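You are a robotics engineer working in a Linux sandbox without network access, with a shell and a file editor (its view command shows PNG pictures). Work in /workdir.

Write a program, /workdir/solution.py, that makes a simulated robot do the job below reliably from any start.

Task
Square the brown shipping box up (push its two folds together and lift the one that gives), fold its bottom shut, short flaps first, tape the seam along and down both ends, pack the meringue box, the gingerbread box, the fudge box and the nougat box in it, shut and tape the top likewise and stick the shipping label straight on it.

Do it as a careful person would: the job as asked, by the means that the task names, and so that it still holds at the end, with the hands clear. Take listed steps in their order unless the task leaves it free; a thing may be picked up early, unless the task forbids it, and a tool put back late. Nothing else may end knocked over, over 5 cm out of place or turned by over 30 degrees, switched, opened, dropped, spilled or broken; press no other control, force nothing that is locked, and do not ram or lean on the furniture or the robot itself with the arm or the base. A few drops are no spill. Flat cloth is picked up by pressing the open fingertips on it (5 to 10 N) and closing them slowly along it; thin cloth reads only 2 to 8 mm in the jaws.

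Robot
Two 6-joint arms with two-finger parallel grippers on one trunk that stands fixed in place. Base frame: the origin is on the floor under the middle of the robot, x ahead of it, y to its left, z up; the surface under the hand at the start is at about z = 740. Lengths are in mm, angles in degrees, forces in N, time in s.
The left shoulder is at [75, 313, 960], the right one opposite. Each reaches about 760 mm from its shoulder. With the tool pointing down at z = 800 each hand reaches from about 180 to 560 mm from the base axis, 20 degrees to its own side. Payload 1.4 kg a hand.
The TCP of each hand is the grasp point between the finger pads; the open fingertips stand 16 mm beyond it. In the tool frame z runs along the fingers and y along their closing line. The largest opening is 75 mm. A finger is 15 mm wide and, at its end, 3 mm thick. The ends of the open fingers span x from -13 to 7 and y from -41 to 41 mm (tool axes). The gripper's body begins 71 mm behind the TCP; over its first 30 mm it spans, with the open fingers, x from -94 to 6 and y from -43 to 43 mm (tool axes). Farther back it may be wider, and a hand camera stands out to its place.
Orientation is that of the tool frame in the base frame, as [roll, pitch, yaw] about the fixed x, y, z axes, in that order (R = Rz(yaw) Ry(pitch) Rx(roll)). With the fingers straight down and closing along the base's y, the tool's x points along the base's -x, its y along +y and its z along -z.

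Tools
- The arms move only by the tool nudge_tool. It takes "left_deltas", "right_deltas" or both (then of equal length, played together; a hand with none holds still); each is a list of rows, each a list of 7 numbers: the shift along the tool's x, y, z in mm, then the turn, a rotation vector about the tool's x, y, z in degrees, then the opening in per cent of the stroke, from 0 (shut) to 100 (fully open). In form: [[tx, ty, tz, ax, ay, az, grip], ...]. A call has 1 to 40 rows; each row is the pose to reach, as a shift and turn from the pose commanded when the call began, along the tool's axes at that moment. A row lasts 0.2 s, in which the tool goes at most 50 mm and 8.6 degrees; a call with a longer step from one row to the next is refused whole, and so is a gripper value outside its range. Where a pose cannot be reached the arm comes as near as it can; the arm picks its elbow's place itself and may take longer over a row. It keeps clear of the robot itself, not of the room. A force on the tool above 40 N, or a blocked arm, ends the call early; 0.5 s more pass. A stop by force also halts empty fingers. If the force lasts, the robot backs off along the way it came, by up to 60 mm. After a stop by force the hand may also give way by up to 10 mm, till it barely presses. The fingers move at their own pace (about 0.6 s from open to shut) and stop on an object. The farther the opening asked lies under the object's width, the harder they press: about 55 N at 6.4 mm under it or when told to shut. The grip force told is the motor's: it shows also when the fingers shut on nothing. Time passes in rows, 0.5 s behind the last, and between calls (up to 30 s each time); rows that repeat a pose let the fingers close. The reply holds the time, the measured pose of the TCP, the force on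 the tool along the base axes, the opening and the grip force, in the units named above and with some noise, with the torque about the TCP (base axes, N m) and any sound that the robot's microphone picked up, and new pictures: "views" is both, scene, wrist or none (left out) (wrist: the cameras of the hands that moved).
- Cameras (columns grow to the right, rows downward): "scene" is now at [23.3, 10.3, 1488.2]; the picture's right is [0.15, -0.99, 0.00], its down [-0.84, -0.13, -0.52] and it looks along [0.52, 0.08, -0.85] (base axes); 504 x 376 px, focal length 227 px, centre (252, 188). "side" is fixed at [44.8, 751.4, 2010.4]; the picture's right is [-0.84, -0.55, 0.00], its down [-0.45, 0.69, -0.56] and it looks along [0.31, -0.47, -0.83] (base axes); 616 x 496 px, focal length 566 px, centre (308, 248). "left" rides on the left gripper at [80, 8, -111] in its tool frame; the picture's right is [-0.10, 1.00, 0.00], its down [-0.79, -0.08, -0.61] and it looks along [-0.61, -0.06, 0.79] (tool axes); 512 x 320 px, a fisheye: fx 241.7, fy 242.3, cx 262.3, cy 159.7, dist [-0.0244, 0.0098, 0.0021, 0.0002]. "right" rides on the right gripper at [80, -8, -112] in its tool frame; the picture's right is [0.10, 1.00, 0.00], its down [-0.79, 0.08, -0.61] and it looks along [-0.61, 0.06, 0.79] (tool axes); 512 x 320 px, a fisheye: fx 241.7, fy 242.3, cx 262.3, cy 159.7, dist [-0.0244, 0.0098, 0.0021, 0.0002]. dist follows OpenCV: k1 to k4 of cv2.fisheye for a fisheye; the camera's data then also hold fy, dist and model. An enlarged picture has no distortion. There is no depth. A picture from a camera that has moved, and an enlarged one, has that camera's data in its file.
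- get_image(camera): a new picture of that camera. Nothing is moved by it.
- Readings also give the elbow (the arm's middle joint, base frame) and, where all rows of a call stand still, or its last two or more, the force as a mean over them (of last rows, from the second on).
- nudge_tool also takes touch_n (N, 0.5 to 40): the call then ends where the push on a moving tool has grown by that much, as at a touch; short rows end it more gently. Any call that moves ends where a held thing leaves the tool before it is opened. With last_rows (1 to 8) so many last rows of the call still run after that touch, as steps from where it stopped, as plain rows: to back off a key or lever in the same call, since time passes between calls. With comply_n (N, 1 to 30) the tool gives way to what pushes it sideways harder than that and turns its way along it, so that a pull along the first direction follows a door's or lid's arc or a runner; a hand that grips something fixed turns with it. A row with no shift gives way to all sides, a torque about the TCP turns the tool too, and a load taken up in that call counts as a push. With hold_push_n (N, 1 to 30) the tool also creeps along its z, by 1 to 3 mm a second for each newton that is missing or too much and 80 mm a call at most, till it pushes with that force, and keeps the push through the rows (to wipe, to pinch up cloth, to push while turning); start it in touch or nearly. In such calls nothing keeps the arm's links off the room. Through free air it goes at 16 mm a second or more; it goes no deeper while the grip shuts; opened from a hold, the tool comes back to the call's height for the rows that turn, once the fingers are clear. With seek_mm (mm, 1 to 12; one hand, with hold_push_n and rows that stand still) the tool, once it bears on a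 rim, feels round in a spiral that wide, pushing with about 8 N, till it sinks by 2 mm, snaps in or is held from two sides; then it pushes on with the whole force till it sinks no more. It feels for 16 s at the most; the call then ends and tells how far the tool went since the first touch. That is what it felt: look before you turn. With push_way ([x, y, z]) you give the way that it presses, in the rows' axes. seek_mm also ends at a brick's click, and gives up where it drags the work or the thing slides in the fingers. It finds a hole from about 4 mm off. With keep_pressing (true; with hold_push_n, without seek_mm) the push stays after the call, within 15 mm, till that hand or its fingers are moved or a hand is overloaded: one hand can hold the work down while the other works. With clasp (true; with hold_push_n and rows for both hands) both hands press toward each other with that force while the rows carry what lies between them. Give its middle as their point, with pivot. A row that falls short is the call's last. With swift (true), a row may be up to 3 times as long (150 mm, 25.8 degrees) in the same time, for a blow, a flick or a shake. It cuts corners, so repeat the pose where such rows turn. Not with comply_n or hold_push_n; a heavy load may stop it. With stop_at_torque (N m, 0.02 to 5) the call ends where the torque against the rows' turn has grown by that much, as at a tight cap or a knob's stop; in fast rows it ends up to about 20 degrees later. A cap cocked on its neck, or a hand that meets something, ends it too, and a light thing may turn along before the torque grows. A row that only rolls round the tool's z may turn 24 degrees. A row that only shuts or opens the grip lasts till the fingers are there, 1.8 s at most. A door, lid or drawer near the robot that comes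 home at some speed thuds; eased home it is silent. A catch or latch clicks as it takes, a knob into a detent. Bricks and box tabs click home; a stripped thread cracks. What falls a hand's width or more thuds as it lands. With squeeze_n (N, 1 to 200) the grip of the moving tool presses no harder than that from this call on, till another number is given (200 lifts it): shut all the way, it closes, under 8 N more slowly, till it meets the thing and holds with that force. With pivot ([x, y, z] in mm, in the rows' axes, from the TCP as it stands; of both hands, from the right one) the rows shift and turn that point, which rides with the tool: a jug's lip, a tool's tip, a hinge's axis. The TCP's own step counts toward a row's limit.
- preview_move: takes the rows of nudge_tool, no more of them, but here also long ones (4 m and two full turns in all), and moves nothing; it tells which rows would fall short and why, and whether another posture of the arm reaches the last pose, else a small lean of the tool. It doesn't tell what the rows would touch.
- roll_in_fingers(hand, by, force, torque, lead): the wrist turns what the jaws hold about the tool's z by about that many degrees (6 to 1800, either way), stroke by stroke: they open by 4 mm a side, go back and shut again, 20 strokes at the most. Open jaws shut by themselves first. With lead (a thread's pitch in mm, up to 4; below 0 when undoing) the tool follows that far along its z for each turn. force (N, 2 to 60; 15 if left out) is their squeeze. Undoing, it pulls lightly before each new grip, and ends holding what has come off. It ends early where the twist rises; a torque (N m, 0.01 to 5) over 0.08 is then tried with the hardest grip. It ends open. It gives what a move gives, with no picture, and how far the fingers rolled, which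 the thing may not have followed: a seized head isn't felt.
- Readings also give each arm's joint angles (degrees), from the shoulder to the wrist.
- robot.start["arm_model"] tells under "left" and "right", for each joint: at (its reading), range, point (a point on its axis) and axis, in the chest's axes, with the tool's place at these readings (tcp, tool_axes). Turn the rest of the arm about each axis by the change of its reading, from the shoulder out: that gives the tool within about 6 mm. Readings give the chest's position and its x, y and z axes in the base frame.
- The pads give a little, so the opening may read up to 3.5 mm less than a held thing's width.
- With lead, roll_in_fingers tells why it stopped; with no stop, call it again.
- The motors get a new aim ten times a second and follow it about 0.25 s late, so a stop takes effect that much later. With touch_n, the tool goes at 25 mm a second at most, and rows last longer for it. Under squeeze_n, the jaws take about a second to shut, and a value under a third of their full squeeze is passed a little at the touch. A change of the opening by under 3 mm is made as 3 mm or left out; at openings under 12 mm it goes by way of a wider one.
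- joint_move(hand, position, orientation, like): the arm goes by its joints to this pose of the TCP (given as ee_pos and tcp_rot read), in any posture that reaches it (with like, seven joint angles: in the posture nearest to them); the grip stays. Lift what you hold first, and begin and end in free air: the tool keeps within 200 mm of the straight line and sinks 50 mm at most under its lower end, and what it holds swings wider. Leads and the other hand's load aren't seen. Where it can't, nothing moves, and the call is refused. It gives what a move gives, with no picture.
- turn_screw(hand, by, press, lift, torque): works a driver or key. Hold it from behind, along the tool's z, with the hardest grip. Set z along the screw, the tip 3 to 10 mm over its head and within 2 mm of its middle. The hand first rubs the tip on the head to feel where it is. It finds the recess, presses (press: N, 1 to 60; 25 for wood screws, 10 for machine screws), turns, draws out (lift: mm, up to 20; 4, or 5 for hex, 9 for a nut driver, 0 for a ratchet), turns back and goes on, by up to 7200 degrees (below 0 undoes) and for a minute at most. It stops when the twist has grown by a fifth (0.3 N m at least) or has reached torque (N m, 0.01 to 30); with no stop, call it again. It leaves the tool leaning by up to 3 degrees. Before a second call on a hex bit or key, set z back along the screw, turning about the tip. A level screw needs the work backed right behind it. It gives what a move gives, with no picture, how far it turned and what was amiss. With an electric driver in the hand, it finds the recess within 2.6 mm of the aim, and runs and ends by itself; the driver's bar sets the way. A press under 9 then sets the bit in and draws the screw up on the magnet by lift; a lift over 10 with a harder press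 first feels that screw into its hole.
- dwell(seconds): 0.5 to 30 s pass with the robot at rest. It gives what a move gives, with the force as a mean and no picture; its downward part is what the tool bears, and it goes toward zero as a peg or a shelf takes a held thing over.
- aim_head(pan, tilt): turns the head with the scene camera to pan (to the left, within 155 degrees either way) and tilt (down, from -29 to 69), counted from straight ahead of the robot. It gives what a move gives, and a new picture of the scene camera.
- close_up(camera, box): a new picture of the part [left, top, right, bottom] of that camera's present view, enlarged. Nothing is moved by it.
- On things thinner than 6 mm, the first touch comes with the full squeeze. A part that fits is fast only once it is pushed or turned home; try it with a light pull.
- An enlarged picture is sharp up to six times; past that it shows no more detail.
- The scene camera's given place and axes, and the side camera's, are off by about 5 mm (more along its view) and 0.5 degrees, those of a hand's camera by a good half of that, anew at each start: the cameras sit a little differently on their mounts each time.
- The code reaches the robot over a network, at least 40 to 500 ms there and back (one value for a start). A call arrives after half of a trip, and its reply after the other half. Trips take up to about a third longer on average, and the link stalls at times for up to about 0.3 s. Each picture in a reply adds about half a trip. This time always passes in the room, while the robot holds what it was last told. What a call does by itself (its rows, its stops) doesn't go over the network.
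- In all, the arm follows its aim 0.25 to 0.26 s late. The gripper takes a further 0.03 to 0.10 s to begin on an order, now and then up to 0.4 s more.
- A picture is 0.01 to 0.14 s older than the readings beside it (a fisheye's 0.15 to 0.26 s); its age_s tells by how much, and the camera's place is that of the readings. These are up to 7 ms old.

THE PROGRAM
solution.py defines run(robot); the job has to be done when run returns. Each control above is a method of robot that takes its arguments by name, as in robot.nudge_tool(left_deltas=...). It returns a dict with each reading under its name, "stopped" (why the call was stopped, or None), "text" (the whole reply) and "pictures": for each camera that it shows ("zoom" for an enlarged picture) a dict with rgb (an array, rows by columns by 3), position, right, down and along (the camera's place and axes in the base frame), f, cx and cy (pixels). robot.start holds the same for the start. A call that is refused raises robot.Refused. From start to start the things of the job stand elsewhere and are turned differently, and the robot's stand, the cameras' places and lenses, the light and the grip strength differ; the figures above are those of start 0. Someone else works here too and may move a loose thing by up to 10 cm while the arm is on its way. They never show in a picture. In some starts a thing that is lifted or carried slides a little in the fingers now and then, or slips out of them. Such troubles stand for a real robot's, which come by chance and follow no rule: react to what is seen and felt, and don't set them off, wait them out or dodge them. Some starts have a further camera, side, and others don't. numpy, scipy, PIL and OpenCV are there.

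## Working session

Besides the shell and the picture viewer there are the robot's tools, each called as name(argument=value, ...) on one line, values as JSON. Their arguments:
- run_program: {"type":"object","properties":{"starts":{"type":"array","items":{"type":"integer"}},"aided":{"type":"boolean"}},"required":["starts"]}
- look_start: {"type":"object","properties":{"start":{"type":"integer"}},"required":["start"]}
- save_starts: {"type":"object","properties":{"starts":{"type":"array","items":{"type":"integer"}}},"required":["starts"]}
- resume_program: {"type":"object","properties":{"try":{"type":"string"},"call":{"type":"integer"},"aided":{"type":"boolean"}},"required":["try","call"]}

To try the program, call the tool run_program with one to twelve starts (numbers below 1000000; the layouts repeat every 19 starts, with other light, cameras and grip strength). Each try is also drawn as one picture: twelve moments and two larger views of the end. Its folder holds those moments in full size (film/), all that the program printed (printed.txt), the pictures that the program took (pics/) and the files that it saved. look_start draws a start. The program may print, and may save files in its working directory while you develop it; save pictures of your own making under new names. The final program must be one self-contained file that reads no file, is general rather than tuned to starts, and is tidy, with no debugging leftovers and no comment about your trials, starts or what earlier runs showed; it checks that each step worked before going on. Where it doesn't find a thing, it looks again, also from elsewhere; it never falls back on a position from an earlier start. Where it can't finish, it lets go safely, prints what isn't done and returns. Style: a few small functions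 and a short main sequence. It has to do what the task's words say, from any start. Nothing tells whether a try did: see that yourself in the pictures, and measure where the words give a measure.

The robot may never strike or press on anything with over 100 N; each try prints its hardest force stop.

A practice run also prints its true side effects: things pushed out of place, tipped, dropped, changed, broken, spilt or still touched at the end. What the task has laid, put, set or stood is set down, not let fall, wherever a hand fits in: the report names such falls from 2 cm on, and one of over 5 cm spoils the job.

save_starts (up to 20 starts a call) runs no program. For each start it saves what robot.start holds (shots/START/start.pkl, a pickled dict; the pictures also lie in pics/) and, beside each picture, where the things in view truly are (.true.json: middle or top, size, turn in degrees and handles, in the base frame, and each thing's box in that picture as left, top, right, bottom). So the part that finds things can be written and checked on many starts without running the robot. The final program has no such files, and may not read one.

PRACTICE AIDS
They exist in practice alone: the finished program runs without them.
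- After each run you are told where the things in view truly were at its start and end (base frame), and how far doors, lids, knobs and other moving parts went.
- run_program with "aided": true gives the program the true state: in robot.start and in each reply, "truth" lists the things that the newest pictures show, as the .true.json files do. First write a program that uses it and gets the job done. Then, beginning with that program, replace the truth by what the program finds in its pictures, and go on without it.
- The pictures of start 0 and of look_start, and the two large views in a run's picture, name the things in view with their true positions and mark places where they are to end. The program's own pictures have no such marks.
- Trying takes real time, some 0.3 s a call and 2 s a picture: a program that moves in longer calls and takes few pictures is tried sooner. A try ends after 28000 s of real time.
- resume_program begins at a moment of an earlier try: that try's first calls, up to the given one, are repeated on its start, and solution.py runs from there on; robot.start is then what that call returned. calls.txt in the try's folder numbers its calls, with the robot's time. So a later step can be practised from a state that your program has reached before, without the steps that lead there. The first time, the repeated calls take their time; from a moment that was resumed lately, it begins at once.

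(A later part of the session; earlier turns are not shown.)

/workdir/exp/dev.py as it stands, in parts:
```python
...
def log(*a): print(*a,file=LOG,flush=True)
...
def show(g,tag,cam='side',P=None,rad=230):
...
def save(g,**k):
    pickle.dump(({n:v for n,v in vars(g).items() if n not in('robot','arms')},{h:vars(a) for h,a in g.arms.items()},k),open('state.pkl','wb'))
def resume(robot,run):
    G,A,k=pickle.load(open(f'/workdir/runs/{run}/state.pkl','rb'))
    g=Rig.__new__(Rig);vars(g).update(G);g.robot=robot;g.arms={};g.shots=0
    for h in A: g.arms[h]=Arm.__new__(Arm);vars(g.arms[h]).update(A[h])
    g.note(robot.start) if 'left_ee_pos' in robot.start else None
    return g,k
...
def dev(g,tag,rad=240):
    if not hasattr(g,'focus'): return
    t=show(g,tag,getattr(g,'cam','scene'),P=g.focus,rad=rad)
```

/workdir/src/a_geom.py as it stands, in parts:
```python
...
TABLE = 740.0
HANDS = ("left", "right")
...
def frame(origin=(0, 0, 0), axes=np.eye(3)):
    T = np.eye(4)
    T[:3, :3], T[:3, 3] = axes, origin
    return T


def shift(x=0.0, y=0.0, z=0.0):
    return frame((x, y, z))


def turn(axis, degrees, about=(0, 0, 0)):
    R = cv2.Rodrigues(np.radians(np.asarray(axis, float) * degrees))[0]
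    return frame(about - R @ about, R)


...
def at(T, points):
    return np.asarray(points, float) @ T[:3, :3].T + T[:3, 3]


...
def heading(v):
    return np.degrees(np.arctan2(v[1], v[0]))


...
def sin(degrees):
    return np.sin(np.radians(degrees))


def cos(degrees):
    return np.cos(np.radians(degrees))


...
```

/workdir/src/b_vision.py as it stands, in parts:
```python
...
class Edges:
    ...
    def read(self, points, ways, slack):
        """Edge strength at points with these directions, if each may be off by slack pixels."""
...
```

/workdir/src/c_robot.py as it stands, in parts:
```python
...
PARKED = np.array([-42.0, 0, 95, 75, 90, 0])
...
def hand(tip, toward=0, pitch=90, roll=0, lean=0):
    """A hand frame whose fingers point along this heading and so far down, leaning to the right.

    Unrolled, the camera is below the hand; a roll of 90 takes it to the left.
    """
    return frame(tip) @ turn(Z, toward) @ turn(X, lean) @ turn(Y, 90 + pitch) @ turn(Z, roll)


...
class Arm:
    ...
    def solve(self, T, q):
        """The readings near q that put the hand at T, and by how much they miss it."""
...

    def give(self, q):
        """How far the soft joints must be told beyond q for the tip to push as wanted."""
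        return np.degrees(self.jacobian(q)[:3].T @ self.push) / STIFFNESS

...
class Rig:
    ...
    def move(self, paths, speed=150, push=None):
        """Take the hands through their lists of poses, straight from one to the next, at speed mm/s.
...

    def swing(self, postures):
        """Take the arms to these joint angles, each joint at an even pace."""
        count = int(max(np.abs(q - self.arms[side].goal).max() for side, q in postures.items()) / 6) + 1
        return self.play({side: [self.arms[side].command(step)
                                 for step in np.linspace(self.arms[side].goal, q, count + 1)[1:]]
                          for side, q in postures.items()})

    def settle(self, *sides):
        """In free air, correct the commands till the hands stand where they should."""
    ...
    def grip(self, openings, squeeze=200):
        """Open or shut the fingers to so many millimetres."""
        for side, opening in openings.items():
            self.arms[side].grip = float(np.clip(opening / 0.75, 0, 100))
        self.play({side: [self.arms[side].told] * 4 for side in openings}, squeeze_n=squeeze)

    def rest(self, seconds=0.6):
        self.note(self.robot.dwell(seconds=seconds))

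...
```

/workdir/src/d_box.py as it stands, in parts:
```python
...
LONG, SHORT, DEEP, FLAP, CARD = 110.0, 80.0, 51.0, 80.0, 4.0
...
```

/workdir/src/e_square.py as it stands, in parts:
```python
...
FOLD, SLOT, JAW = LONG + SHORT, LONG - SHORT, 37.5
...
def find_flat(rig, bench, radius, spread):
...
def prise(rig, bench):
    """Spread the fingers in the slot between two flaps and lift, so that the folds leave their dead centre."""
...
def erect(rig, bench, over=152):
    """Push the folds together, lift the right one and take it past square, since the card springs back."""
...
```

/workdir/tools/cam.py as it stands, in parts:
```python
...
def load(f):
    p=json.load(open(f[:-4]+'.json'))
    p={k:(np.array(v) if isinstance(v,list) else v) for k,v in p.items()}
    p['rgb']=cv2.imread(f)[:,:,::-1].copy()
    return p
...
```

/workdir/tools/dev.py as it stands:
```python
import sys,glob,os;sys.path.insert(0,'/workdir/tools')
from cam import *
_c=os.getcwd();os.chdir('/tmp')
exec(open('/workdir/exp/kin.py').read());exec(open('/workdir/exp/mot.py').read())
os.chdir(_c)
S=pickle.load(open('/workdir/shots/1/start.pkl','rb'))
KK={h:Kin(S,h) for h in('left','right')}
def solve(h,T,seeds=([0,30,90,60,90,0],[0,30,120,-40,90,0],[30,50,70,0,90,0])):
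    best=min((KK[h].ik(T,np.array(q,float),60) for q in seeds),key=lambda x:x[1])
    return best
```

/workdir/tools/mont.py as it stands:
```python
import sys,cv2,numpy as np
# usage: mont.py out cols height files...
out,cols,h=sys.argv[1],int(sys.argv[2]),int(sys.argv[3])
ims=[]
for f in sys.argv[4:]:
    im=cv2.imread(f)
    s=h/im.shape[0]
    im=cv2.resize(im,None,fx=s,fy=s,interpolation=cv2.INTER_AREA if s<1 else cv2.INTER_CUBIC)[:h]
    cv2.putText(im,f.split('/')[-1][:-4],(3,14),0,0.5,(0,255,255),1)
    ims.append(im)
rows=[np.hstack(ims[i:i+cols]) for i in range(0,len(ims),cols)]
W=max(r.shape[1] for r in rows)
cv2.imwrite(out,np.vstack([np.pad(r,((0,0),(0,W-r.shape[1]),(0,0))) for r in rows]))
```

```bash
cd /workdir; cat src/d_box.py src/e_square.py exp/dev.py exp/e8.py exp/e14.py mk.sh l.sh tools/v.py
```

```text
# ---------------------------------------------------------------- the box

# The box's frame: x along the seam, y across it, z out of the end that is worked on.
LONG, SHORT, DEEP, FLAP, CARD = 110.0, 80.0, 51.0, 80.0, 4.0


def walls(skew=90):
    """The frames of front, right, back and left wall (y inward), with their half widths."""
    lean = SHORT * np.array([cos(skew), sin(skew), 0])
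    return [(frame(-lean), LONG), (shift(LONG) @ turn(Z, skew), SHORT),
            (frame(lean) @ turn(Z, 180), LONG), (shift(-LONG) @ turn(Z, 180 + skew), SHORT)]


def flap_frame(wall, fold, end=1, skew=90):
    """The frame at a flap's crease: z toward its free edge, y out of its inner face."""
    W, _ = walls(skew)[wall]
    return W @ turn(Y, 90 - 90 * end) @ shift(z=DEEP - CARD * (wall % 2)) @ turn(X, -fold)


def flap_block(wall, fold, end=1, skew=90):
    half = walls()[wall][1] - CARD
    return block(flap_frame(wall, fold, end, skew), (-half, -CARD, 0), (half, 0, FLAP))


def box_blocks(near=(0,) * 4, far=(0,) * 4, skew=90):
    """The box's panels, with the flaps of its two ends folded by these angles."""
    panels = [block(W, (-half, -CARD, -DEEP + CARD * (i % 2)), (half, 0, DEEP - CARD * (i % 2)))
              for i, (W, half) in enumerate(walls(skew))]
    return panels + [flap_block(i, folds[i], end, skew) for end, folds in ((1, near), (-1, far)) for i in range(4)]



# ---------------------------------------------------------------- squaring up

# A bench frame lies on the table under the flat box: x away from the robot, y toward the left fold.
FOLD, SLOT, JAW = LONG + SHORT, LONG - SHORT, 37.5


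def lying(skew):
    """The frame of the box in a bench frame under the middle of its front wall."""
    return aim((0, -SHORT * cos(skew), CARD + SHORT * sin(skew)), -X, -Y)


def find_flat(rig, bench, radius, spread):
    model = box_blocks(skew=3)
    mount = shift(y=SHORT) @ lying(3)
    T, fit = locate(Edges(rig.look(bench[:3, 3], radius)), block_edges(model), bench @ mount,
                    (spread[0], 0, spread[0], 0, spread[1], 0), model, rig.blocks())
    log("flat", (T @ inv(mount))[:3, 3], fit)
    return T @ inv(mount)


def prise(rig, bench):
    """Spread the fingers in the slot between two flaps and lift, so that the folds leave their dead centre."""
    along = -68 if bench[0, 3] > 385 else 64
    pose = lambda y, z: bench @ hand((along, y, z), pitch=87)
    tip = lambda: at(inv(bench), rig.pose("left")[:3, 3])
    rig.move({"left": [pose(SLOT, 130), pose(SLOT, 30)]})
    drift = 0
    for y in SLOT + np.array([0, 2, -2, 4, -4, 1, -1, 6, -6]):
        rig.move({"left": pose(y - drift, 22)}, speed=40)
        rig.settle("left")
        rig.move({"left": pose(y - drift, 0)}, speed=30)
        rig.rest()
        log("hop", y, tip())
        if tip()[2] < 7.5:
            break
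        drift += 0.7 * (tip()[1] - y)
    else:
        return
    y = tip()[1]
    rig.move({"left": pose(y, 5)})
    rig.grip({"left": 14})
    rig.move({"left": [pose(y, 50), pose(y + 5, 100)]}, speed=50)
    rig.rest(6)
    dev(rig, "lifted")
    rig.grip({"left": 0})
    for z in range(110, 190, 10):
        dev(rig, "z%d %.1f %.1f" % (z, rig.opening("left"), rig.last["left_gripper_force"]))
        if rig.last["left_gripper_force"] > 10:
            break
        rig.move({"left": pose(y + 5, z)}, speed=50)
        rig.rest(3)
    rig.move({"left": pose(y + 60, 170)})


def erect(rig, bench, over=152):
    """Push the folds together, lift the right one and take it past square, since the card springs back."""
    def hands(skew, lean):
        slide = 2 * SHORT * (1 - cos(min(skew, 85)))
        fold = np.array([-30, SLOT * -1 - slide - 2 * SHORT * cos(skew), 2 * SHORT * sin(skew) + 2 * CARD])
        drop = np.interp(skew, (3, 20, 70, 88), (15, 14, 14, 4))
        return {"left": bench @ hand((-20, FOLD + 2 - slide, 0), pitch=85, lean=-np.interp(skew, (20, 85), (0, 35))),
                "right": bench @ hand(fold - (0, 2, drop), pitch=78, lean=lean) @ shift(y=JAW)}

    left = bench[:3, 1]
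    start = hands(3, 15)
    out = {"left": frame(9 * left) @ start["left"], "right": frame(-9 * left) @ start["right"]}
    rig.grip({"left": 0, "right": 75})
    rig.move({side: [shift(z=140) @ T, shift(z=25) @ T] for side, T in out.items()})
    rig.settle(*HANDS)
    rig.move({side: shift(z=-5) @ T for side, T in out.items()}, speed=40)
    rig.rest()
    dev(rig, "down")
    rig.move(start, push={"left": -4 * left - 3 * Z, "right": 4 * left})
    dev(rig, "squeeze")
    for skew in (12, 25, 40, 55, 70, 85):
        rig.move(hands(skew, np.interp(skew, (70, 88), (15, 4))), speed=60,
                 push={"right": 4 * (cos(skew * 0.42) * left - sin(skew * 0.42) * Z)})
        dev(rig, "th%d" % skew)
    rig.move({"right": hands(92, 3)["right"]}, speed=60, push={"right": 2 * left - 6 * Z})
    dev(rig, "top")
    rig.move({"left": [frame(20 * left + 20 * Z) @ rig.goal("left"), frame(70 * left + 200 * Z) @ rig.goal("left")]},
             push={"left": np.zeros(3)})
    dev(rig, "leftoff")
    for skew, down in ((105, 6), (120, 5), (135, 3), (over, 2.5)):
        rig.move({"right": hands(skew, 0)["right"]}, speed=60, push={"right": 1.5 * left - down * Z})
        dev(rig, "th%d" % skew)
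    rig.rest(18)
    dev(rig, "held")
    rig.move({"right": [hands(skew, 0)["right"] for skew in (135, 120, 105)]}, speed=60, push={"right": np.zeros(3)})
    rig.move({"right": shift(z=50) @ hands(92, 0)["right"]}, speed=60)
    dev(rig, "free")

# ---- dev helpers
import pickle,os
np.set_printoptions(precision=1,suppress=True,linewidth=200)
LOG=open('log.txt','w')
def log(*a): print(*a,file=LOG,flush=True)
def things(r): return {t['name'].replace('brown shipping box','').strip():t for t in r.get('truth',[])}
def show(g,tag,cam='side',P=None,rad=230):
    if P is None: r=g.robot.get_image(camera=cam)
    else:
        p=g.side if cam=='side' else g.camera;P=np.array(P,float);size=np.array(p['rgb'].shape[1::-1])
        half=np.minimum(size/size[1]*rad*scale(p,P),size/2).astype(int);m=np.clip(project(p,P),half,size-half).astype(int)
        r=g.robot.close_up(camera=cam,box=np.r_[m-half,m+half].tolist())
    g.shots=getattr(g,'shots',0)+1;os.makedirs('s',exist_ok=True)
    cv2.imwrite('s/%02d_%s.png'%(g.shots,tag),list(r['pictures'].values())[0]['rgb'][:,:,::-1])
    t=things(r)
    log(tag,'|',' '.join(f"{''.join(w[0] for w in k.split())}={v['now']:.0f}" for k,v in sorted(t.items()) if 'now' in v and abs(v['now'])>0.6),'| in',t.get('inside',{}).get('top'),t.get('inside',{}).get('yaw'),'| tips',g.pose('left')[:3,3],g.pose('right')[:3,3])
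    return t
def save(g,**k):
    pickle.dump(({n:v for n,v in vars(g).items() if n not in('robot','arms')},{h:vars(a) for h,a in g.arms.items()},k),open('state.pkl','wb'))
def resume(robot,run):
    G,A,k=pickle.load(open(f'/workdir/runs/{run}/state.pkl','rb'))
    g=Rig.__new__(Rig);vars(g).update(G);g.robot=robot;g.arms={};g.shots=0
    for h in A: g.arms[h]=Arm.__new__(Arm);vars(g.arms[h]).update(A[h])
    g.note(robot.start) if 'left_ee_pos' in robot.start else None
    return g,k
def lowest(T,op=0):
    return min(at(T,finger_corners(s,op))[:,2].min() for s in(-1,1))
def touch(g,h,T,op=0):
    a=g.arms[h];T=shift(z=TABLE-lowest(T,op))@T
    g.move({h:shift(z=14)@T});g.settle(h);g.move({h:shift(z=-12)@T},speed=30);g.rest()
    q=a.read-(a.goal-a.read)/6;dz=TABLE-lowest(a.pose(q),op);log('touch',h,'dz',dz,g.pose(h)[:3,3]-T[:3,3],g.last[h+'_force'])
    g.move({h:shift(z=14)@T},speed=60);a.error[8]+=dz
def st(g,h,tag=''):
    a=g.arms[h];G=g.goal(h)[:3,3]
    log(tag,h[0],'goal',G,'is',g.pose(h)[:3,3]-G,'told',a.pose(a.told)[:3,3]-G,'F',np.array(g.last[h+'_force']))
def preview(g,h,Ts):
    a=g.arms[h];base=inv(a.chain(a.told)[0]);q=a.goal;rows=[]
    for T in Ts:
        q,m=a.solve(T,q)
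        if m>2: return None
        D=base@a.chain(q)[0];rows.append([*D[:3,3].tolist(),*rotvec(D).tolist(),a.grip])
    return g.robot.preview_move(**{h+'_deltas':rows})
def leaning(tip,yaw,tilt,pitch):
    return turn(level(yaw),tilt,np.array(tip,float))@hand(tip,yaw,pitch)
def creep(g,h,T,n):
    A=g.goal(h)
    for i in range(n): g.move({h:between(A,T,(i+1)/n)},speed=20);g.settle(h)
def dev(g,tag,rad=240):
    if not hasattr(g,'focus'): return
    t=show(g,tag,getattr(g,'cam','scene'),P=g.focus,rad=rad)
def run(robot):
    g=Rig(robot);g.side=robot.start['pictures'].get('side')
    for h in HANDS: g.anchor(h)
    g.swing({h:PARKED for h in HANDS})
    g.camera=g.note(robot.aim_head(pan=0,tilt=55))['pictures']['scene']
    B=box_blocks(skew=2);L=block_edges(B)
    T,s=locate(Edges(g.look((430,-30,TABLE),300)),L,aim((400,-30,TABLE+6.8),-X,-Y),(170,0,170,0,45,0),B);log(T[:3,3],s)
    p=g.look(T[:3,3],165)
    T2,s=locate(Edges(p),L,T,(12,18,12,1,1,1),B);log(T2[:3,3],rotvec(inv(T)@T2),s)
    g.camera_error=shift(z=TABLE+6.8-T2[2,3]);T2=g.camera_error@T2
    V={}
    for h in HANDS:
        V[h]=show_fingers(g,h);fit_arm(g.arms[h],V[h])
    z=[g.look([470,y,750],250) for y in(350,0,-350)]
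    pickle.dump((V,robot.start,p,z),open('out.pkl','wb'))
    g.rest();save(g,box=T2)
def run(robot):
    g,k=resume(robot,'017_start1');B=k['box'];c=B[:3,3];F=shift(c[0],c[1],TABLE)@turn(Z,heading(B[:3,0])+90);g.focus=c+70*Z
    g.grip({'left':0})
    prise(g,F)
    g.swing({'left':PARKED});dev(g,'after')
    F=find_flat(g,F,200,(50,15))
    erect(g,F)
    g.rest();save(g,bench=F)
#!/bin/bash
cd /workdir; cat src/[a-y]_*.py exp/dev.py exp/$1.py > solution.py; python3 -m py_compile solution.py
#!/bin/bash
# l.sh [cols height] : log of last run and montage of its shots
cd /workdir; d=$(ls -d runs/* | tail -1); echo $d; cat $d/log.txt | cut -c1-220; tail -1 $d/calls.txt; rm -f view/a.png
[ -n "$1" ] && python3 tools/mont.py view/a.png $1 $2 $(ls $d/s/*.png | sed -n "${3:-p}"); date +%H:%M
import glob,pickle,sys,time,json,os
for f in sorted(glob.glob('/workdir/src/[a-y]_*.py')): exec(compile(open(f).read(),f,'exec'))
np.set_printoptions(precision=1,suppress=True,linewidth=200)
def loadpic(f):
    p=json.load(open(f[:-4]+'.json'));p={k:(np.array(v) if isinstance(v,list) else v) for k,v in p.items()};p['rgb']=cv2.imread(f)[:,:,::-1].copy();return p
def draw(p,lines,T=np.eye(4),blocks=(),im=None,k=1,col=(0,255,0)):
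    if im is None: im=cv2.resize(p['rgb'][:,:,::-1],None,fx=k,fy=k,interpolation=cv2.INTER_CUBIC)
    P,_=dotted(lines,4);P=at(T,P);P=P[~hidden(p,P,[(T@B,h) for B,h in blocks])]
    for u in (project(p,P)+.5)*k-.5:
        if 0<=u[0]<im.shape[1]-1 and 0<=u[1]<im.shape[0]-1: im[int(u[1]+.5),int(u[0]+.5)]=col
    return im
def sheet(ims,cols,f='/workdir/view/a.png'):
    H=max(i.shape[0] for i in ims);W=max(i.shape[1] for i in ims);ims=[np.pad(i,((0,H-i.shape[0]),(0,W-i.shape[1]),(0,0))) for i in ims]
    ims+=[ims[0]*0]*(-len(ims)%cols);cv2.imwrite(f,np.vstack([np.hstack(ims[i:i+cols]) for i in range(0,len(ims),cols)]))
def things(r): return {t['name'].replace('brown shipping box','').strip():t for t in r.get('truth',[])}
```

View /workdir/start0/pics/000_side.png

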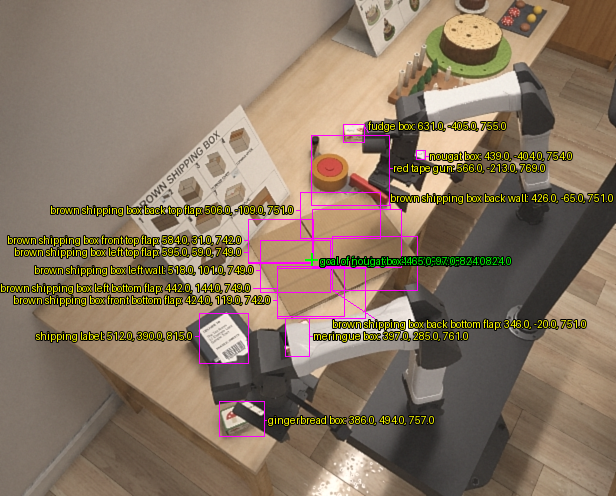

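```bash
cd /workdir; ls view runs | head -80; cat runs/041*/log.txt | cut -c1-200; cat shots/1/pics/*scene.true.json | python3 -c "
import json,sys
d=json.load(sys.stdin)
for t in (d if isinstance(d,list) else d.get('things',d)): print(t)
" | cut -c1-400
```

```text
runs:
002_start1
003_start1
004_start1
005_start1
006_start1
007_start1
008_start1
009_start1
010_start1
011_start1
012_start1
013_start1
013_start20
013_start39
014_start1
014_start20
015_start1
015_start2
015_start3
016_start3
017_start1
018_start1
019_start1
020_start1
021_start1
022_start1
023_start1
024_start1
025_start1
026_start1
027_start1
028_start1
029_start1
030_start1
031_start1
032_start1
033_start1
034_start1
035_start1
036_start1
037_start1
038_start1
039_start1
040_start1
041_start1

view:
hop 30.0 [-71.1  29.9   2.7]
lifted | bbf=-7 bw=155 lbf=-6 lw=25 rw=25 | in [425.0, 167.0, 852.0] -89.0 | tips [388.8 133.2 828.2] [ 244.4 -496.4 1002.2]
z110 0.3 0.1 | bbf=-7 bw=154 lbf=-6 lw=26 rw=26 | in [426.0, 167.0, 852.0] -89.0 | tips [389.2 133.1 829.2] [ 244.4 -496.3 1002.6]
z120 0.6 0.1 | bbf=-8 bw=152 lbf=-7 lw=28 rw=28 | in [426.0, 166.0, 854.0] -89.0 | tips [388.5 134.  836.7] [ 244.2 -496.6 1002.6]
z130 1.1 0.1 | bbf=-9 bw=149 lbf=-8 lw=31 rw=31 | in [427.0, 164.0, 857.0] -89.0 | tips [389.  133.9 846.5] [ 243.9 -496.3 1002.2]
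z140 1.1 0.1 | bbf=-10 bw=148 lbf=-9 lw=32 rw=32 | in [428.0, 163.0, 863.0] -89.0 | tips [390.1 134.1 855.9] [ 243.9 -496.3 1002.2]
z150 1.7 0.1 | bbf=-10 bw=144 lbf=-10 lw=36 rw=36 | in [429.0, 159.0, 861.0] -88.0 | tips [390.1 134.1 866.3] [ 243.9 -496.3 1002.2]
z160 0.0 39.8 | bw=172 lw=8 rw=8 | in [439.0, 188.0, 823.0] -90.0 | tips [391.9 134.1 879.5] [ 243.5 -495.9 1002.6]
after |  | in [439.0, 188.0, 823.0] -90.0 | tips [254.4 474.5 996. ] [ 243.5 -495.9 1002.6]
flat [475.1 103.8 740. ] 0.39897382
down | bw=174 lw=6 rw=6 | in [439.0, 186.0, 826.0] -90.0 | tips [455.8 302.9 741.6] [445.2 -61.3 749.6]
squeeze | bw=173 lw=7 rw=7 | in [439.0, 184.0, 824.0] -89.0 | tips [453.  289.3 742.5] [445.4 -48.9 754.9]
th12 | bw=168 lw=12 rw=12 | in [438.0, 181.0, 824.0] -90.0 | tips [452.  286.8 742.6] [443.8 -50.  768.4]
th25 | bw=156 lw=24 rw=24 | in [437.0, 172.0, 824.0] -90.0 | tips [451.8 277.5 742.2] [443.8 -50.  801.5]
th40 | bw=148 lw=32 rw=32 | in [437.0, 158.0, 828.0] -90.0 | tips [453.  261.6 740.9] [441.9 -52.3 835. ]
th55 | bw=136 lw=44 rw=44 | in [437.0, 135.0, 828.0] -91.0 | tips [453.  237.6 740.4] [441.2 -54.1 862.2]
th70 | bw=114 lw=66 rw=66 | in [438.0, 88.0, 823.0] -90.0 | tips [451.8 195.8 739.2] [444.2 -52.6 883.3]
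th85 | bw=107 lw=73 rw=73 | in [442.0, 75.0, 832.0] -90.0 | tips [456.5 173.1 739.3] [447.1 -43.7 907.2]
top | bw=98 fbf=1 lw=82 rw=82 | in [441.0, 73.0, 831.0] -90.0 | tips [456.7 171.3 739.6] [445.6 -21.5 909.2]
leftoff | bw=152 lw=28 rw=28 | in [439.0, 145.0, 823.0] -91.0 | tips [457.9 219.7 939.3] [442.8 -25.3 892.5]
UNREACH right 9 [35.  63.3 20.8 86.  96.7 31.2]
UNREACH right 25 [36.1 61.9 23.9 86.  97.5 32.2]
UNREACH right 17 [37.1 61.4 25.8 84.7 98.2 33. ]
th105 | bw=152 fbf=1 lw=28 rw=28 | in [439.0, 145.0, 823.0] -91.0 | tips [452.  219.3 940.4] [434.3   5.  874.8]
UNREACH right 20 [38.  63.5 22.4 85.9 98.4 33.9]
UNREACH right 14 [38.8 57.8 35.6 77.9 98.5 34.7]
UNREACH right 14 [39.6 58.5 35.6 75.6 98.7 35.5]
UNREACH right 13 [40.4 59.2 35.6 74.5 98.8 36.3]
th120 | bw=152 fbf=1 lw=28 rw=28 | in [439.0, 145.0, 823.0] -91.0 | tips [452.1 220.  940.4] [425.4  33.7 854.9]
UNREACH right 12 [41.8 73.1 10.6 86.  99.1 37.6]
UNREACH right 17 [42.4 73.9 10.6 86.  99.2 38.3]
UNREACH right 24 [43.  74.7 10.6 86.  99.2 38.9]
th135 | bw=152 fbf=1 lw=28 rw=28 | in [439.0, 145.0, 823.0] -91.0 | tips [452.6 220.  941.4] [414.   54.8 831.8]
UNREACH right 6 [43.4 77.2  7.3 86.  99.3 39.3]
UNREACH right 15 [43.9 78.1  7.3 86.  99.4 39.7]
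UNREACH right 21 [44.3 79.   7.3 86.  99.4 40.2]
UNREACH right 28 [44.7 79.8  7.3 85.6 99.5 40.6]
UNREACH right 34 [45.1 80.6  7.3 85.1 99.5 40.9]
th152 | bw=159 fbf=1 lw=21 rw=21 | in [441.0, 150.0, 823.0] -92.0 | tips [452.6 220.  941.4] [411.2  77.6 806.1]
held | bw=159 fbf=1 lw=21 rw=21 | in [441.0, 150.0, 823.0] -92.0 | tips [453.7 220.5 944.1] [411.5  79.4 805.7]
UNREACH right 5 [44.6 79.   8.8 85.2 99.5 40.5]
UNREACH right 13 [44.2 78.1  8.8 86.  99.4 40.1]
UNREACH right 16 [43.8 77.3  8.8 86.  99.3 39.7]
UNREACH right 19 [43.4 76.4  8.8 86.  99.3 39.3]
UNREACH right 22 [43.  75.6  8.8 86.  99.2 38.9]
UNREACH right 19 [42.4 74.8  8.8 86.  99.1 38.3]
UNREACH right 15 [41.7 74.   8.8 86.  99.  37.6]
UNREACH right 12 [41.1 73.2  8.8 86.  98.9 37. ]
UNREACH right 12 [40.4 72.4  8.8 86.  98.8 36.3]
UNREACH right 12 [39.6 71.8  8.8 86.  98.7 35.5]
UNREACH right 11 [38.8 71.2  8.8 86.  98.5 34.7]
UNREACH right 9 [38.  70.6  8.8 86.  98.4 33.9]
UNREACH right 7 [37.1 71.5  5.9 86.  98.3 33.1]
UNREACH right 4 [35.7 66.8  9.4 86.  97.9 31.7]
UNREACH right 8 [35.3 64.6 12.1 86.  97.8 31.2]
UNREACH right 6 [34.8 67.7  4.  86.  97.7 30.8]
UNREACH right 12 [34.3 66.7  4.  86.  97.7 30.3]
UNREACH right 19 [33.8 65.7  4.  86.  97.7 29.8]
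free | bw=160 lw=20 rw=20 | in [441.0, 150.0, 823.0] -92.0 | tips [454.1 220.6 944.5] [493.4   0.1 962.4]
{'name': 'meringue box', 'centre': [409.0, 337.0, 761.0], 'size': [100.0, 50.0, 42.0], 'yaw': -169.0, 'tilt': 0, 'foot_top_z': [740.0, 782.0], 'box': [154, 196, 175, 230]}
{'name': 'brown shipping box inside', 'top': [433.0, 180.0, 823.0], 'size': [208.0, 148.0], 'yaw': -90.0}
{'name': 'gingerbread box', 'centre': [401.0, 509.0, 757.0], 'size': [105.0, 48.0, 34.0], 'yaw': -46.0, 'tilt': 0, 'foot_top_z': [740.0, 774.0], 'box': [95, 196, 134, 227]}
{'name': 'fudge box', 'centre': [491.0, -370.0, 755.0], 'size': [75.0, 45.0, 30.0], 'yaw': 93.0, 'tilt': 0, 'foot_top_z': [740.0, 770.0], 'box': [361, 201, 390, 218]}
{'name': 'nougat box', 'centre': [379.0, -408.0, 754.0], 'size': [80.0, 40.0, 28.0], 'yaw': 130.0, 'tilt': 0, 'foot_top_z': [740.0, 768.0], 'box': [379, 228, 409, 255]}
{'name': 'shipping label', 'centre': [583.0, 400.0, 815.0], 'size': [76.0, 114.0, 0.0], 'yaw': -90.0, 'tilt': 0, 'foot_top_z': [814.0, 816.0], 'box': [142, 149, 172, 175]}
{'name': 'short toadstool stem', 'centre': [448.0, -570.0, 777.0], 'size': [16.0, 16.0, 42.0], 'yaw': -90.0, 'tilt': 0, 'foot_top_z': [756.0, 798.0]}
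{'name': 'tall toadstool stem', 'centre': [498.0, -620.0, 788.0], 'size': [18.0, 18.0, 65.0], 'yaw': -90.0, 'tilt': 0, 'foot_top_z': [756.0, 821.0]}
{'name': 'chocolate fir', 'centre': [548.0, -570.0, 795.0], 'size': [29.0, 29.0, 78.0], 'yaw': -90.0, 'tilt': 0, 'foot_top_z': [756.0, 834.0]}
{'name': 'red tape gun', 'centre': [486.0, -204.0, 769.0], 'size': [307.0, 125.0, 58.0], 'yaw': -2.0, 'tilt': 0, 'foot_top_z': [740.0, 798.0], 'handles': [[392.0, -218.0, 769.0]], 'box': [307, 166, 344, 250]}
{'name': 'short toadstool stem', 'centre': [448.0, -670.0, 777.0], 'size': [16.0, 16.0, 42.0], 'yaw': -90.0, 'tilt': 0, 'foot_top_z': [756.0, 798.0]}
{'name': 'chocolate fir', 'centre': [548.0, -620.0, 795.0], 'size': [29.0, 29.0, 78.0], 'yaw': -90.0, 'tilt': 0, 'foot_top_z': [756.0, 834.0]}
{'name': 'cake pillar', 'centre': [598.0, -570.0, 801.0], 'size': [16.0, 16.0, 115.0], 'yaw': -90.0, 'tilt': 0, 'foot_top_z': [744.0, 859.0], 'box': [425, 168, 446, 187]}
{'name': 'drying block', 'centre': [523.0, -645.0, 754.0], 'size': [200.0, 200.0, 28.0], 'yaw': -90.0, 'tilt': 0, 'foot_top_z': [740.0, 768.0], 'box': [414, 180, 502, 238]}
{'name': 'chocolate fir', 'centre': [548.0, -670.0, 795.0], 'size': [29.0, 29.0, 78.0], 'yaw': -90.0, 'tilt': 0, 'foot_top_z': [756.0, 834.0]}
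{'name': 'cake pillar', 'centre': [598.0, -620.0, 801.0], 'size': [16.0, 16.0, 115.0], 'yaw': -90.0, 'tilt': 0, 'foot_top_z': [744.0, 859.0], 'box': [440, 169, 462, 186]}
```

```bash
cd /workdir; python3 - <<'E'
import re
s=open('src/c_robot.py').read()
s=s.replace('''    def give(self, q):''','''    def strain(self, path):
        """How ill a list of poses suits the arm: 0 if all are easy, over 20 if one can't be reached."""
        q, worst = PARKED, 0
        for T in np.reshape(path, (-1, 4, 4)):
            q, miss = self.solve(T, q)
            room = np.minimum(q - self.limits[0], self.limits[1] - q).min()
            wrist, camera = at(T, [(0, 0, -186), (85, 0, -130)])[:, 0]
            worst = max(worst, 10 * miss + max(14 - room, 0) + max(205 - wrist, 135 - camera, 0))
        return worst

    def give(self, q):''')
s=s.replace('''    def swing(self, postures):''','''    def easiest(self, side, options, plan):
        """Of the options, the earliest whose planned poses suit the arm about as well as any."""
        best = (np.inf, None)
        for i, option in enumerate(options):
            if best[0] > i / 2:
                best = min(best, (self.arms[side].strain(plan(option)) + i / 2, i))
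        log("easiest", side, options[best[1]], round(best[0], 1))
        return options[best[1]]

    def swing(self, postures):''')
open('src/c_robot.py','w').write(s)
s=open('src/e_square.py').read()
i=s.index('def erect')
s=s[:i]+'''def erect(rig, bench, over=152):
    """Push the folds together, lift the right one and take it past square, since the card springs back."""
    def slide(skew):
        return 2 * SHORT * (1 - cos(min(skew, 85)))

    def stop(skew, pitch):
        tip = (-15, FOLD + 2 - slide(skew), np.interp(skew, (15, 30), (-3, 8)))
        return bench @ hand(tip, pitch=pitch, lean=-np.interp(skew, (20, 85, 115), (0, 33, 53)))

    def fork(skew, pitch):
        fold = np.array([-15, -SLOT - slide(skew) - 2 * SHORT * cos(skew), 2 * SHORT * sin(skew) + 2 * CARD])
        behind = np.interp(skew, (3, 90, 120, 152), (2, 3, 11, 24))
        return bench @ hand(fold - (0, behind, 15), pitch=pitch, lean=22) @ shift(y=20)

    pitches = (85, 78, 70, 62, 54, 92)
    a = rig.easiest("left", pitches, lambda pitch: [stop(skew, pitch) for skew in (3, 55, 115)])
    b = rig.easiest("right", pitches, lambda pitch: [fork(skew, pitch) for skew in (3, 90, over)])
    left = bench[:3, 1]
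    out = {"left": frame(9 * left) @ stop(3, a), "right": frame(-9 * left) @ fork(3, b)}
    rig.grip({"left": 0, "right": 40})
    rig.move({side: [shift(z=140) @ T, shift(z=25) @ T] for side, T in out.items()})
    rig.settle(*HANDS)
    rig.move({side: shift(z=-3) @ T for side, T in out.items()}, speed=40)
    rig.rest()
    dev(rig, "down")
    rig.move({"left": stop(3, a), "right": fork(3, b)}, push={"left": -4 * left - 2 * Z, "right": 4 * left})
    dev(rig, "squeeze")
    for skew, ahead, down in ((12, 4, 0), (25, 4, 0.5), (40, 4, 1), (55, 4, 1.5), (70, 4, 2), (85, 4, 3),
                              (100, 4, 4), (115, 3, 6)):
        rig.move({"left": stop(skew, a), "right": fork(skew, b)}, speed=60,
                 push={"left": -ahead * left, "right": ahead * left - down * Z})
        dev(rig, "th%d" % skew)
    rig.move({"right": fork(115, b)}, push={"right": left - 7 * Z})
    dev(rig, "top")
    rig.move({"left": [frame(30 * left) @ stop(115, a), frame(110 * left + 130 * Z) @ stop(100, a)]},
             push={"left": np.zeros(3)})
    dev(rig, "leftoff")
    for skew, down in ((125, 5), (140, 3), (over, 2.5)):
        rig.move({"right": fork(skew, b)}, speed=60, push={"right": 0.5 * left - down * Z})
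        dev(rig, "th%d" % skew)
    rig.rest(18)
    dev(rig, "held")
    rig.move({"right": [fork(skew, b) for skew in (140, 125, 110)]}, speed=60, push={"right": np.zeros(3)})
    dev(rig, "back")
    rig.move({"right": [fork(95, b), frame(40 * Z - 40 * left) @ fork(90, b)]}, speed=60)
    dev(rig, "free")
'''
open('src/e_square.py','w').write(s)
E
cat > exp/e18.py <<'E'
def run(robot):
    g,k=resume(robot,'017_start1');B=k['box'];c=B[:3,3];F=shift(c[0],c[1],TABLE)@turn(Z,heading(B[:3,0])+90);g.focus=c+70*Z
    g.grip({'left':0})
    prise(g,F)
    g.swing({'left':PARKED});dev(g,'after')
    F=find_flat(g,F,200,(50,15))
    erect(g,F)
    g.swing({h:PARKED for h in HANDS});g.rest(5);dev(g,'end');save(g,bench=F)
E
./mk.sh e18
```

```text
(no output)
```

resume_program(try="017_start1", call=72, aided=true)

```text
start 1: the program ran to its end; ended at 296 s after 79 calls; force stops 0; side effects: none; picture: runs/042_start1/film.png
truly, at the start (base frame, mm): meringue box middle [409.0, 337.0, 761.0], turned -169.0 degrees; brown shipping box inside top [433.0, 180.0, 823.0], turned -90.0 degrees; gingerbread box middle [401.0, 509.0, 757.0], turned -46.0 degrees; fudge box middle [491.0, -370.0, 755.0], turned 93.0 degrees; nougat box middle [379.0, -408.0, 754.0], turned 130.0 degrees; shipping label middle [583.0, 400.0, 815.0], turned -90.0 degrees; short toadstool stem middle [448.0, -570.0, 777.0], turned -90.0 degrees; tall toadstool stem middle [498.0, -620.0, 788.0], turned -90.0 degrees; chocolate fir middle [548.0, -570.0, 795.0], turned -90.0 degrees; red tape gun middle [486.0, -204.0, 769.0], turned -2.0 degrees; short toadstool stem middle [448.0, -670.0, 777.0], turned -90.0 degrees; chocolate fir middle [548.0, -620.0, 795.0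], turned -90.0 degrees; cake pillar middle [598.0, -570.0, 801.0], turned -90.0 degrees; drying block middle [523.0, -645.0, 754.0], turned -90.0 degrees; chocolate fir middle [548.0, -670.0, 795.0], turned -90.0 degrees; cake pillar middle [598.0, -620.0, 801.0], turned -90.0 degrees
truly, at the end (base frame, mm): brown shipping box middle [474.0, 20.0, 742.0], turned -89.0 degrees; meringue box middle [409.0, 338.0, 761.0], turned -168.0 degrees; brown shipping box inside top [429.0, 19.0, 823.0], turned -89.0 degrees; gingerbread box middle [401.0, 509.0, 757.0], turned -46.0 degrees; fudge box middle [491.0, -370.0, 755.0], turned 93.0 degrees; nougat box middle [379.0, -408.0, 754.0], turned 130.0 degrees; shipping label middle [583.0, 400.0, 815.0], turned -90.0 degrees; short toadstool stem middle [448.0, -570.0, 777.0], turned -90.0 degrees; short toadstool stem middle [448.0, -670.0, 777.0], turned -90.0 degrees; tall toadstool stem middle [498.0, -620.0, 788.0], turned -90.0 degrees; chocolate fir middle [548.0, -570.0, 795.0], turned -90.0 degrees; chocolate fir middle [548.0, -620.0, 795.0], turned -90.0 degrees; drying block middle [523.0, -645.0, 754.0], turned -90.0 degrees; chocolate fir middle [548.0, -670.0, 795.0], turned -90.0 degrees; brown shipping box left bottom flap middle [385.0, 135.0, 823.0], turned to 0.2 degrees (shut 90.0, open 0.0); cake pillar middle [598.0, -570.0, 801.0], turned -90.0 degrees
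truly, parts that move: brown shipping box left bottom flap turns from 90 (shut) to 0 (open) degrees: 0 at the start, -11.2 to 0.4 on the way, 0.2 at the end; brown shipping box front bottom flap turns from 90 (shut) to 0 (open) degrees: 0 at the start, 0 to 0.6 on the way, 0.6 at the end; brown shipping box left wall turns from 90 (shut) to 0 (open) degrees: 2 at the start, 2 to 135 on the way, 93.3 at the end; brown shipping box back bottom flap turns from 90 (shut) to 0 (open) degrees: 0 at the start, -10.9 to 0.5 on the way, 0.5 at the end; brown shipping box back wall turns from 90 (shut) to 0 (open) degrees: 178 at the start, 45 to 178 on the way, 86.7 at the end; brown shipping box right bottom flap turns from 90 (shut) to 0 (open) degrees: -0 at the start, -0 to 0.2 on the way, 0.1 at the end; brown shipping box right wall turns from 90 (shut) to 0 (open) degrees: 2 at the start, 2 to 135 on the way, 93.3 at the end; brown shipping box front top flap turns from 90 (shut) to 0 (open) degrees: 0 at the start, 0 to 0.6 on the way, 0.6 at the end
```

```bash
cd /workdir; ./l.sh 6 230 '9,$p'
```

```text
runs/042_start1
hop 30.0 [-71.5  30.1   2.8]
lifted | bbf=-7 bw=155 lbf=-6 lw=25 rw=25 | in [425.0, 167.0, 852.0] -89.0 | tips [388.1 133.5 827.4] [ 244.4 -496.4 1002.2]
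z110 0.3 0.1 | bbf=-7 bw=154 lbf=-6 lw=26 rw=26 | in [426.0, 167.0, 852.0] -89.0 | tips [389.  133.1 828.8] [ 244.4 -496.3 1002.6]
z120 0.6 0.1 | bbf=-8 bw=152 lbf=-7 lw=28 rw=28 | in [426.0, 166.0, 854.0] -89.0 | tips [389.  133.8 836.9] [ 244.2 -496.6 1002.6]
z130 1.1 0.1 | bbf=-9 bw=149 lbf=-8 lw=31 rw=31 | in [427.0, 164.0, 857.0] -89.0 | tips [389.  133.8 846.6] [ 243.9 -496.3 1002.2]
z140 1.4 0.0 | bbf=-10 bw=146 lbf=-10 lw=34 rw=34 | in [429.0, 162.0, 858.0] -88.0 | tips [389.7 134.3 855.8] [ 243.9 -496.3 1002.2]
z150 1.7 0.1 | bbf=-11 bw=143 lbf=-11 lw=37 rw=37 | in [429.0, 159.0, 859.0] -88.0 | tips [390.2 134.1 866.5] [ 243.9 -496.3 1002.2]
z160 0.0 39.9 | bw=173 lw=7 rw=7 | in [440.0, 187.0, 823.0] -90.0 | tips [395.6 132.4 881.7] [ 243.5 -495.9 1002.6]
after |  | in [440.0, 187.0, 823.0] -90.0 | tips [254.5 475.  996.4] [ 243.5 -495.9 1002.6]
flat [475.9 103.9 740. ] 0.40522888
easiest left 85 0.3
easiest right 85 0.1
down | bw=173 lw=7 rw=7 | in [440.0, 182.0, 830.0] -90.0 | tips [458.3 305.  738. ] [460.9 -78.7 748.1]
squeeze | bw=173 lw=7 rw=7 | in [441.0, 193.0, 823.0] -90.0 | tips [458.4 298.3 738.7] [460.6 -57.7 755.3]
th12 | bw=169 lw=11 rw=11 | in [438.0, 189.0, 824.0] -91.0 | tips [457.4 293.5 739.5] [453.8 -61.2 766. ]
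th25 | bw=157 lw=23 rw=23 | in [436.0, 176.0, 824.0] -91.0 | tips [454.7 282.3 741. ] [454.3 -63.1 798.2]
th40 | bw=142 lw=38 rw=38 | in [436.0, 154.0, 826.0] -91.0 | tips [454.6 261.8 743.8] [453.7 -65.7 832.4]
th55 | bw=127 lw=53 rw=53 | in [439.0, 125.0, 827.0] -91.0 | tips [457.1 233.6 744.4] [457.2 -66.8 861.2]
th70 | bw=112 lw=68 rw=68 | in [440.0, 90.0, 827.0] -91.0 | tips [457.1 197.4 743.3] [459.8 -66.8 883.4]
th85 | bw=97 lw=83 rw=83 | in [441.0, 50.0, 826.0] -91.0 | tips [457.4 156.6 742.3] [461.3 -66.6 895.2]
th100 | bw=73 lw=107 rw=107 | in [438.0, 35.0, 830.0] -92.0 | tips [456.5 145.2 746.7] [458.  -23.4 893.9]
th115 | bw=60 lw=120 rw=120 | in [436.0, 36.0, 827.0] -91.0 | tips [457.2 145.7 745.6] [457.5   9.8 878.5]
top | bw=60 lw=120 rw=120 | in [437.0, 35.0, 827.0] -91.0 | tips [457.  145.  746.6] [458.8   8.3 877.3]
leftoff | bw=60 lw=120 rw=120 | in [437.0, 33.0, 823.0] -92.0 | tips [463.8 257.8 872.4] [458.1   8.  874.3]
th125 | bw=54 lw=126 rw=126 | in [437.0, 33.0, 823.0] -92.0 | tips [460.1 258.8 873. ] [458.6  21.3 864.7]
th140 | bw=45 lw=135 rw=135 | in [438.0, 40.0, 823.0] -92.0 | tips [460.2 259.5 873. ] [454.1  36.6 838.4]
th152 | bw=45 lw=135 rw=135 | in [444.0, 56.0, 823.0] -91.0 | tips [460.3 259.8 873.4] [465.6  57.8 843.2]
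held | bw=45 lw=135 rw=135 | in [444.0, 57.0, 823.0] -92.0 | tips [460.7 259.8 875.1] [472.6  65.1 852. ]
back | bw=51 lw=129 rw=129 | in [420.0, 4.0, 823.0] -91.0 | tips [460.8 259.9 875.8] [459.6  -0.7 883.1]
free | bw=87 lw=93 rw=93 | in [429.0, 19.0, 823.0] -89.0 | tips [460.8 259.9 875.8] [462.  -97.8 930.1]
end |  | in [429.0, 19.0, 823.0] -89.0 | tips [252.8 470.7 999.9] [ 251.8 -501.8 1002.7]
151 295.9 s close_up
09:02
```

View /workdir/view/a.png

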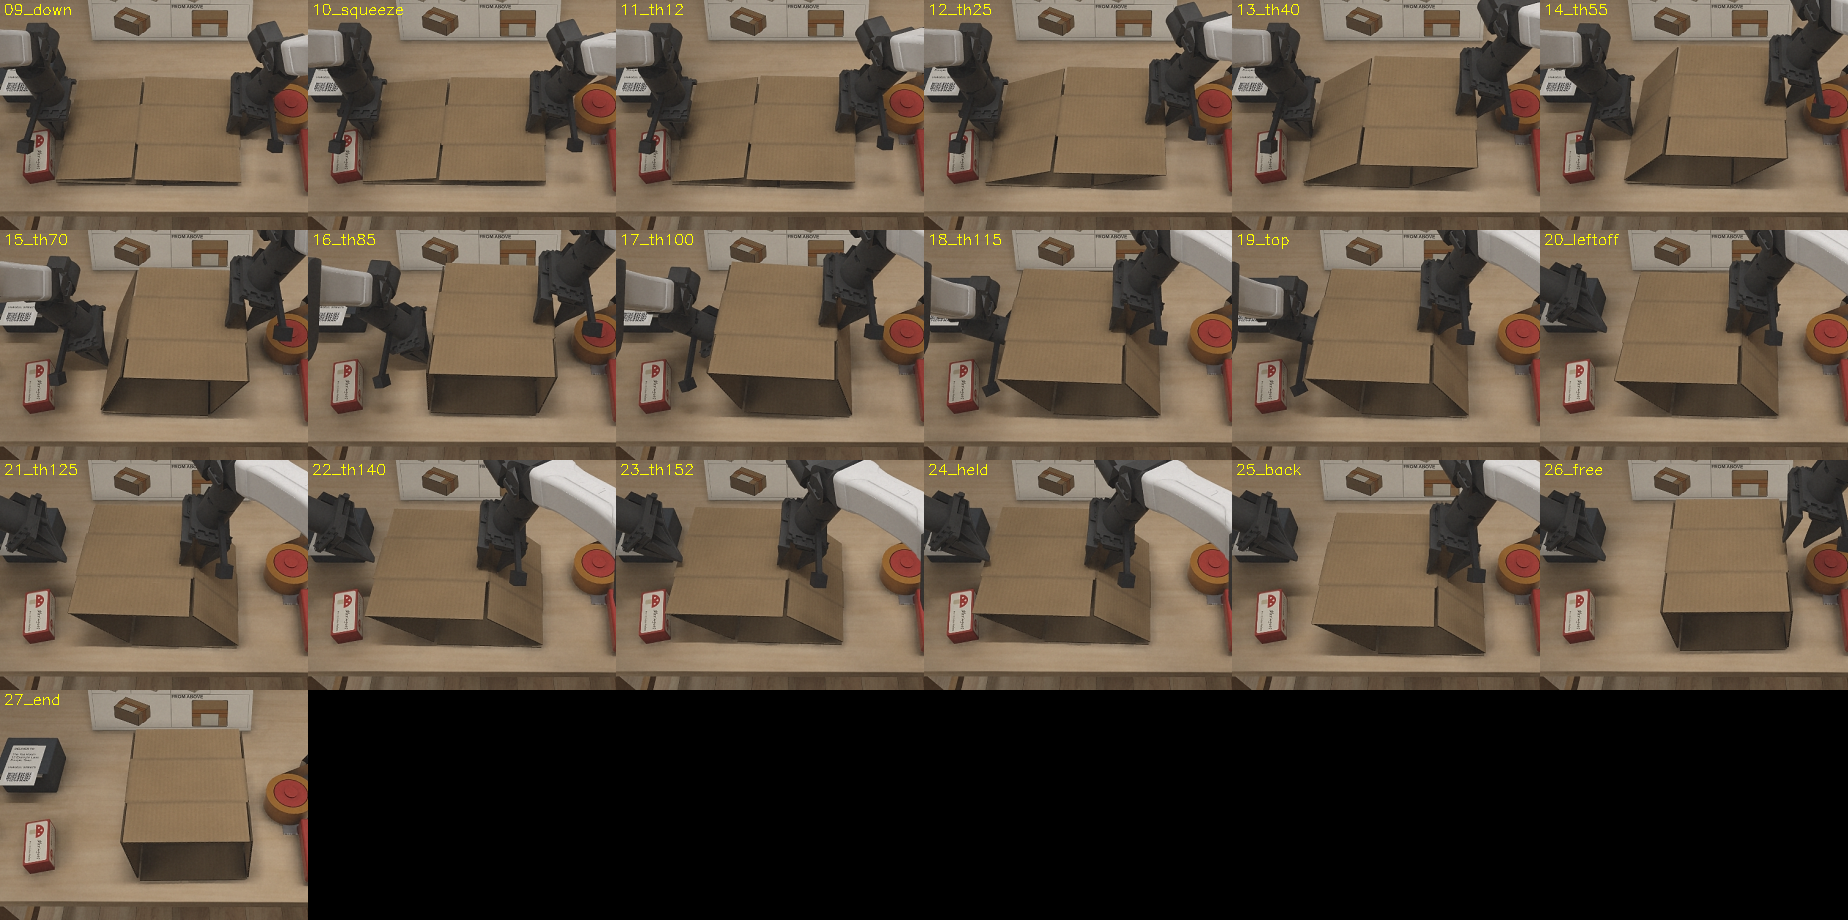

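```bash
cd /workdir
cat > exp/e19.py <<'E'
def run(robot):
    g,k=resume(robot,'042_start1')
    show(g,'gun','scene',P=(500,-205,770),rad=130)
    show(g,'gunS','side',P=(560,-215,770),rad=110)
    show(g,'sheet','scene',P=(790,90,860),rad=170)
    show(g,'tube','scene',P=(460,15,820),rad=190)
    g.move({'right':hand((560,-330,860),60,50)});g.rest()
    show(g,'wr','right')
    g.move({'right':hand((520,-230,880),0,70)});g.rest()
    show(g,'wr','right')
E
./mk.sh e19
```

```text
(no output)
```

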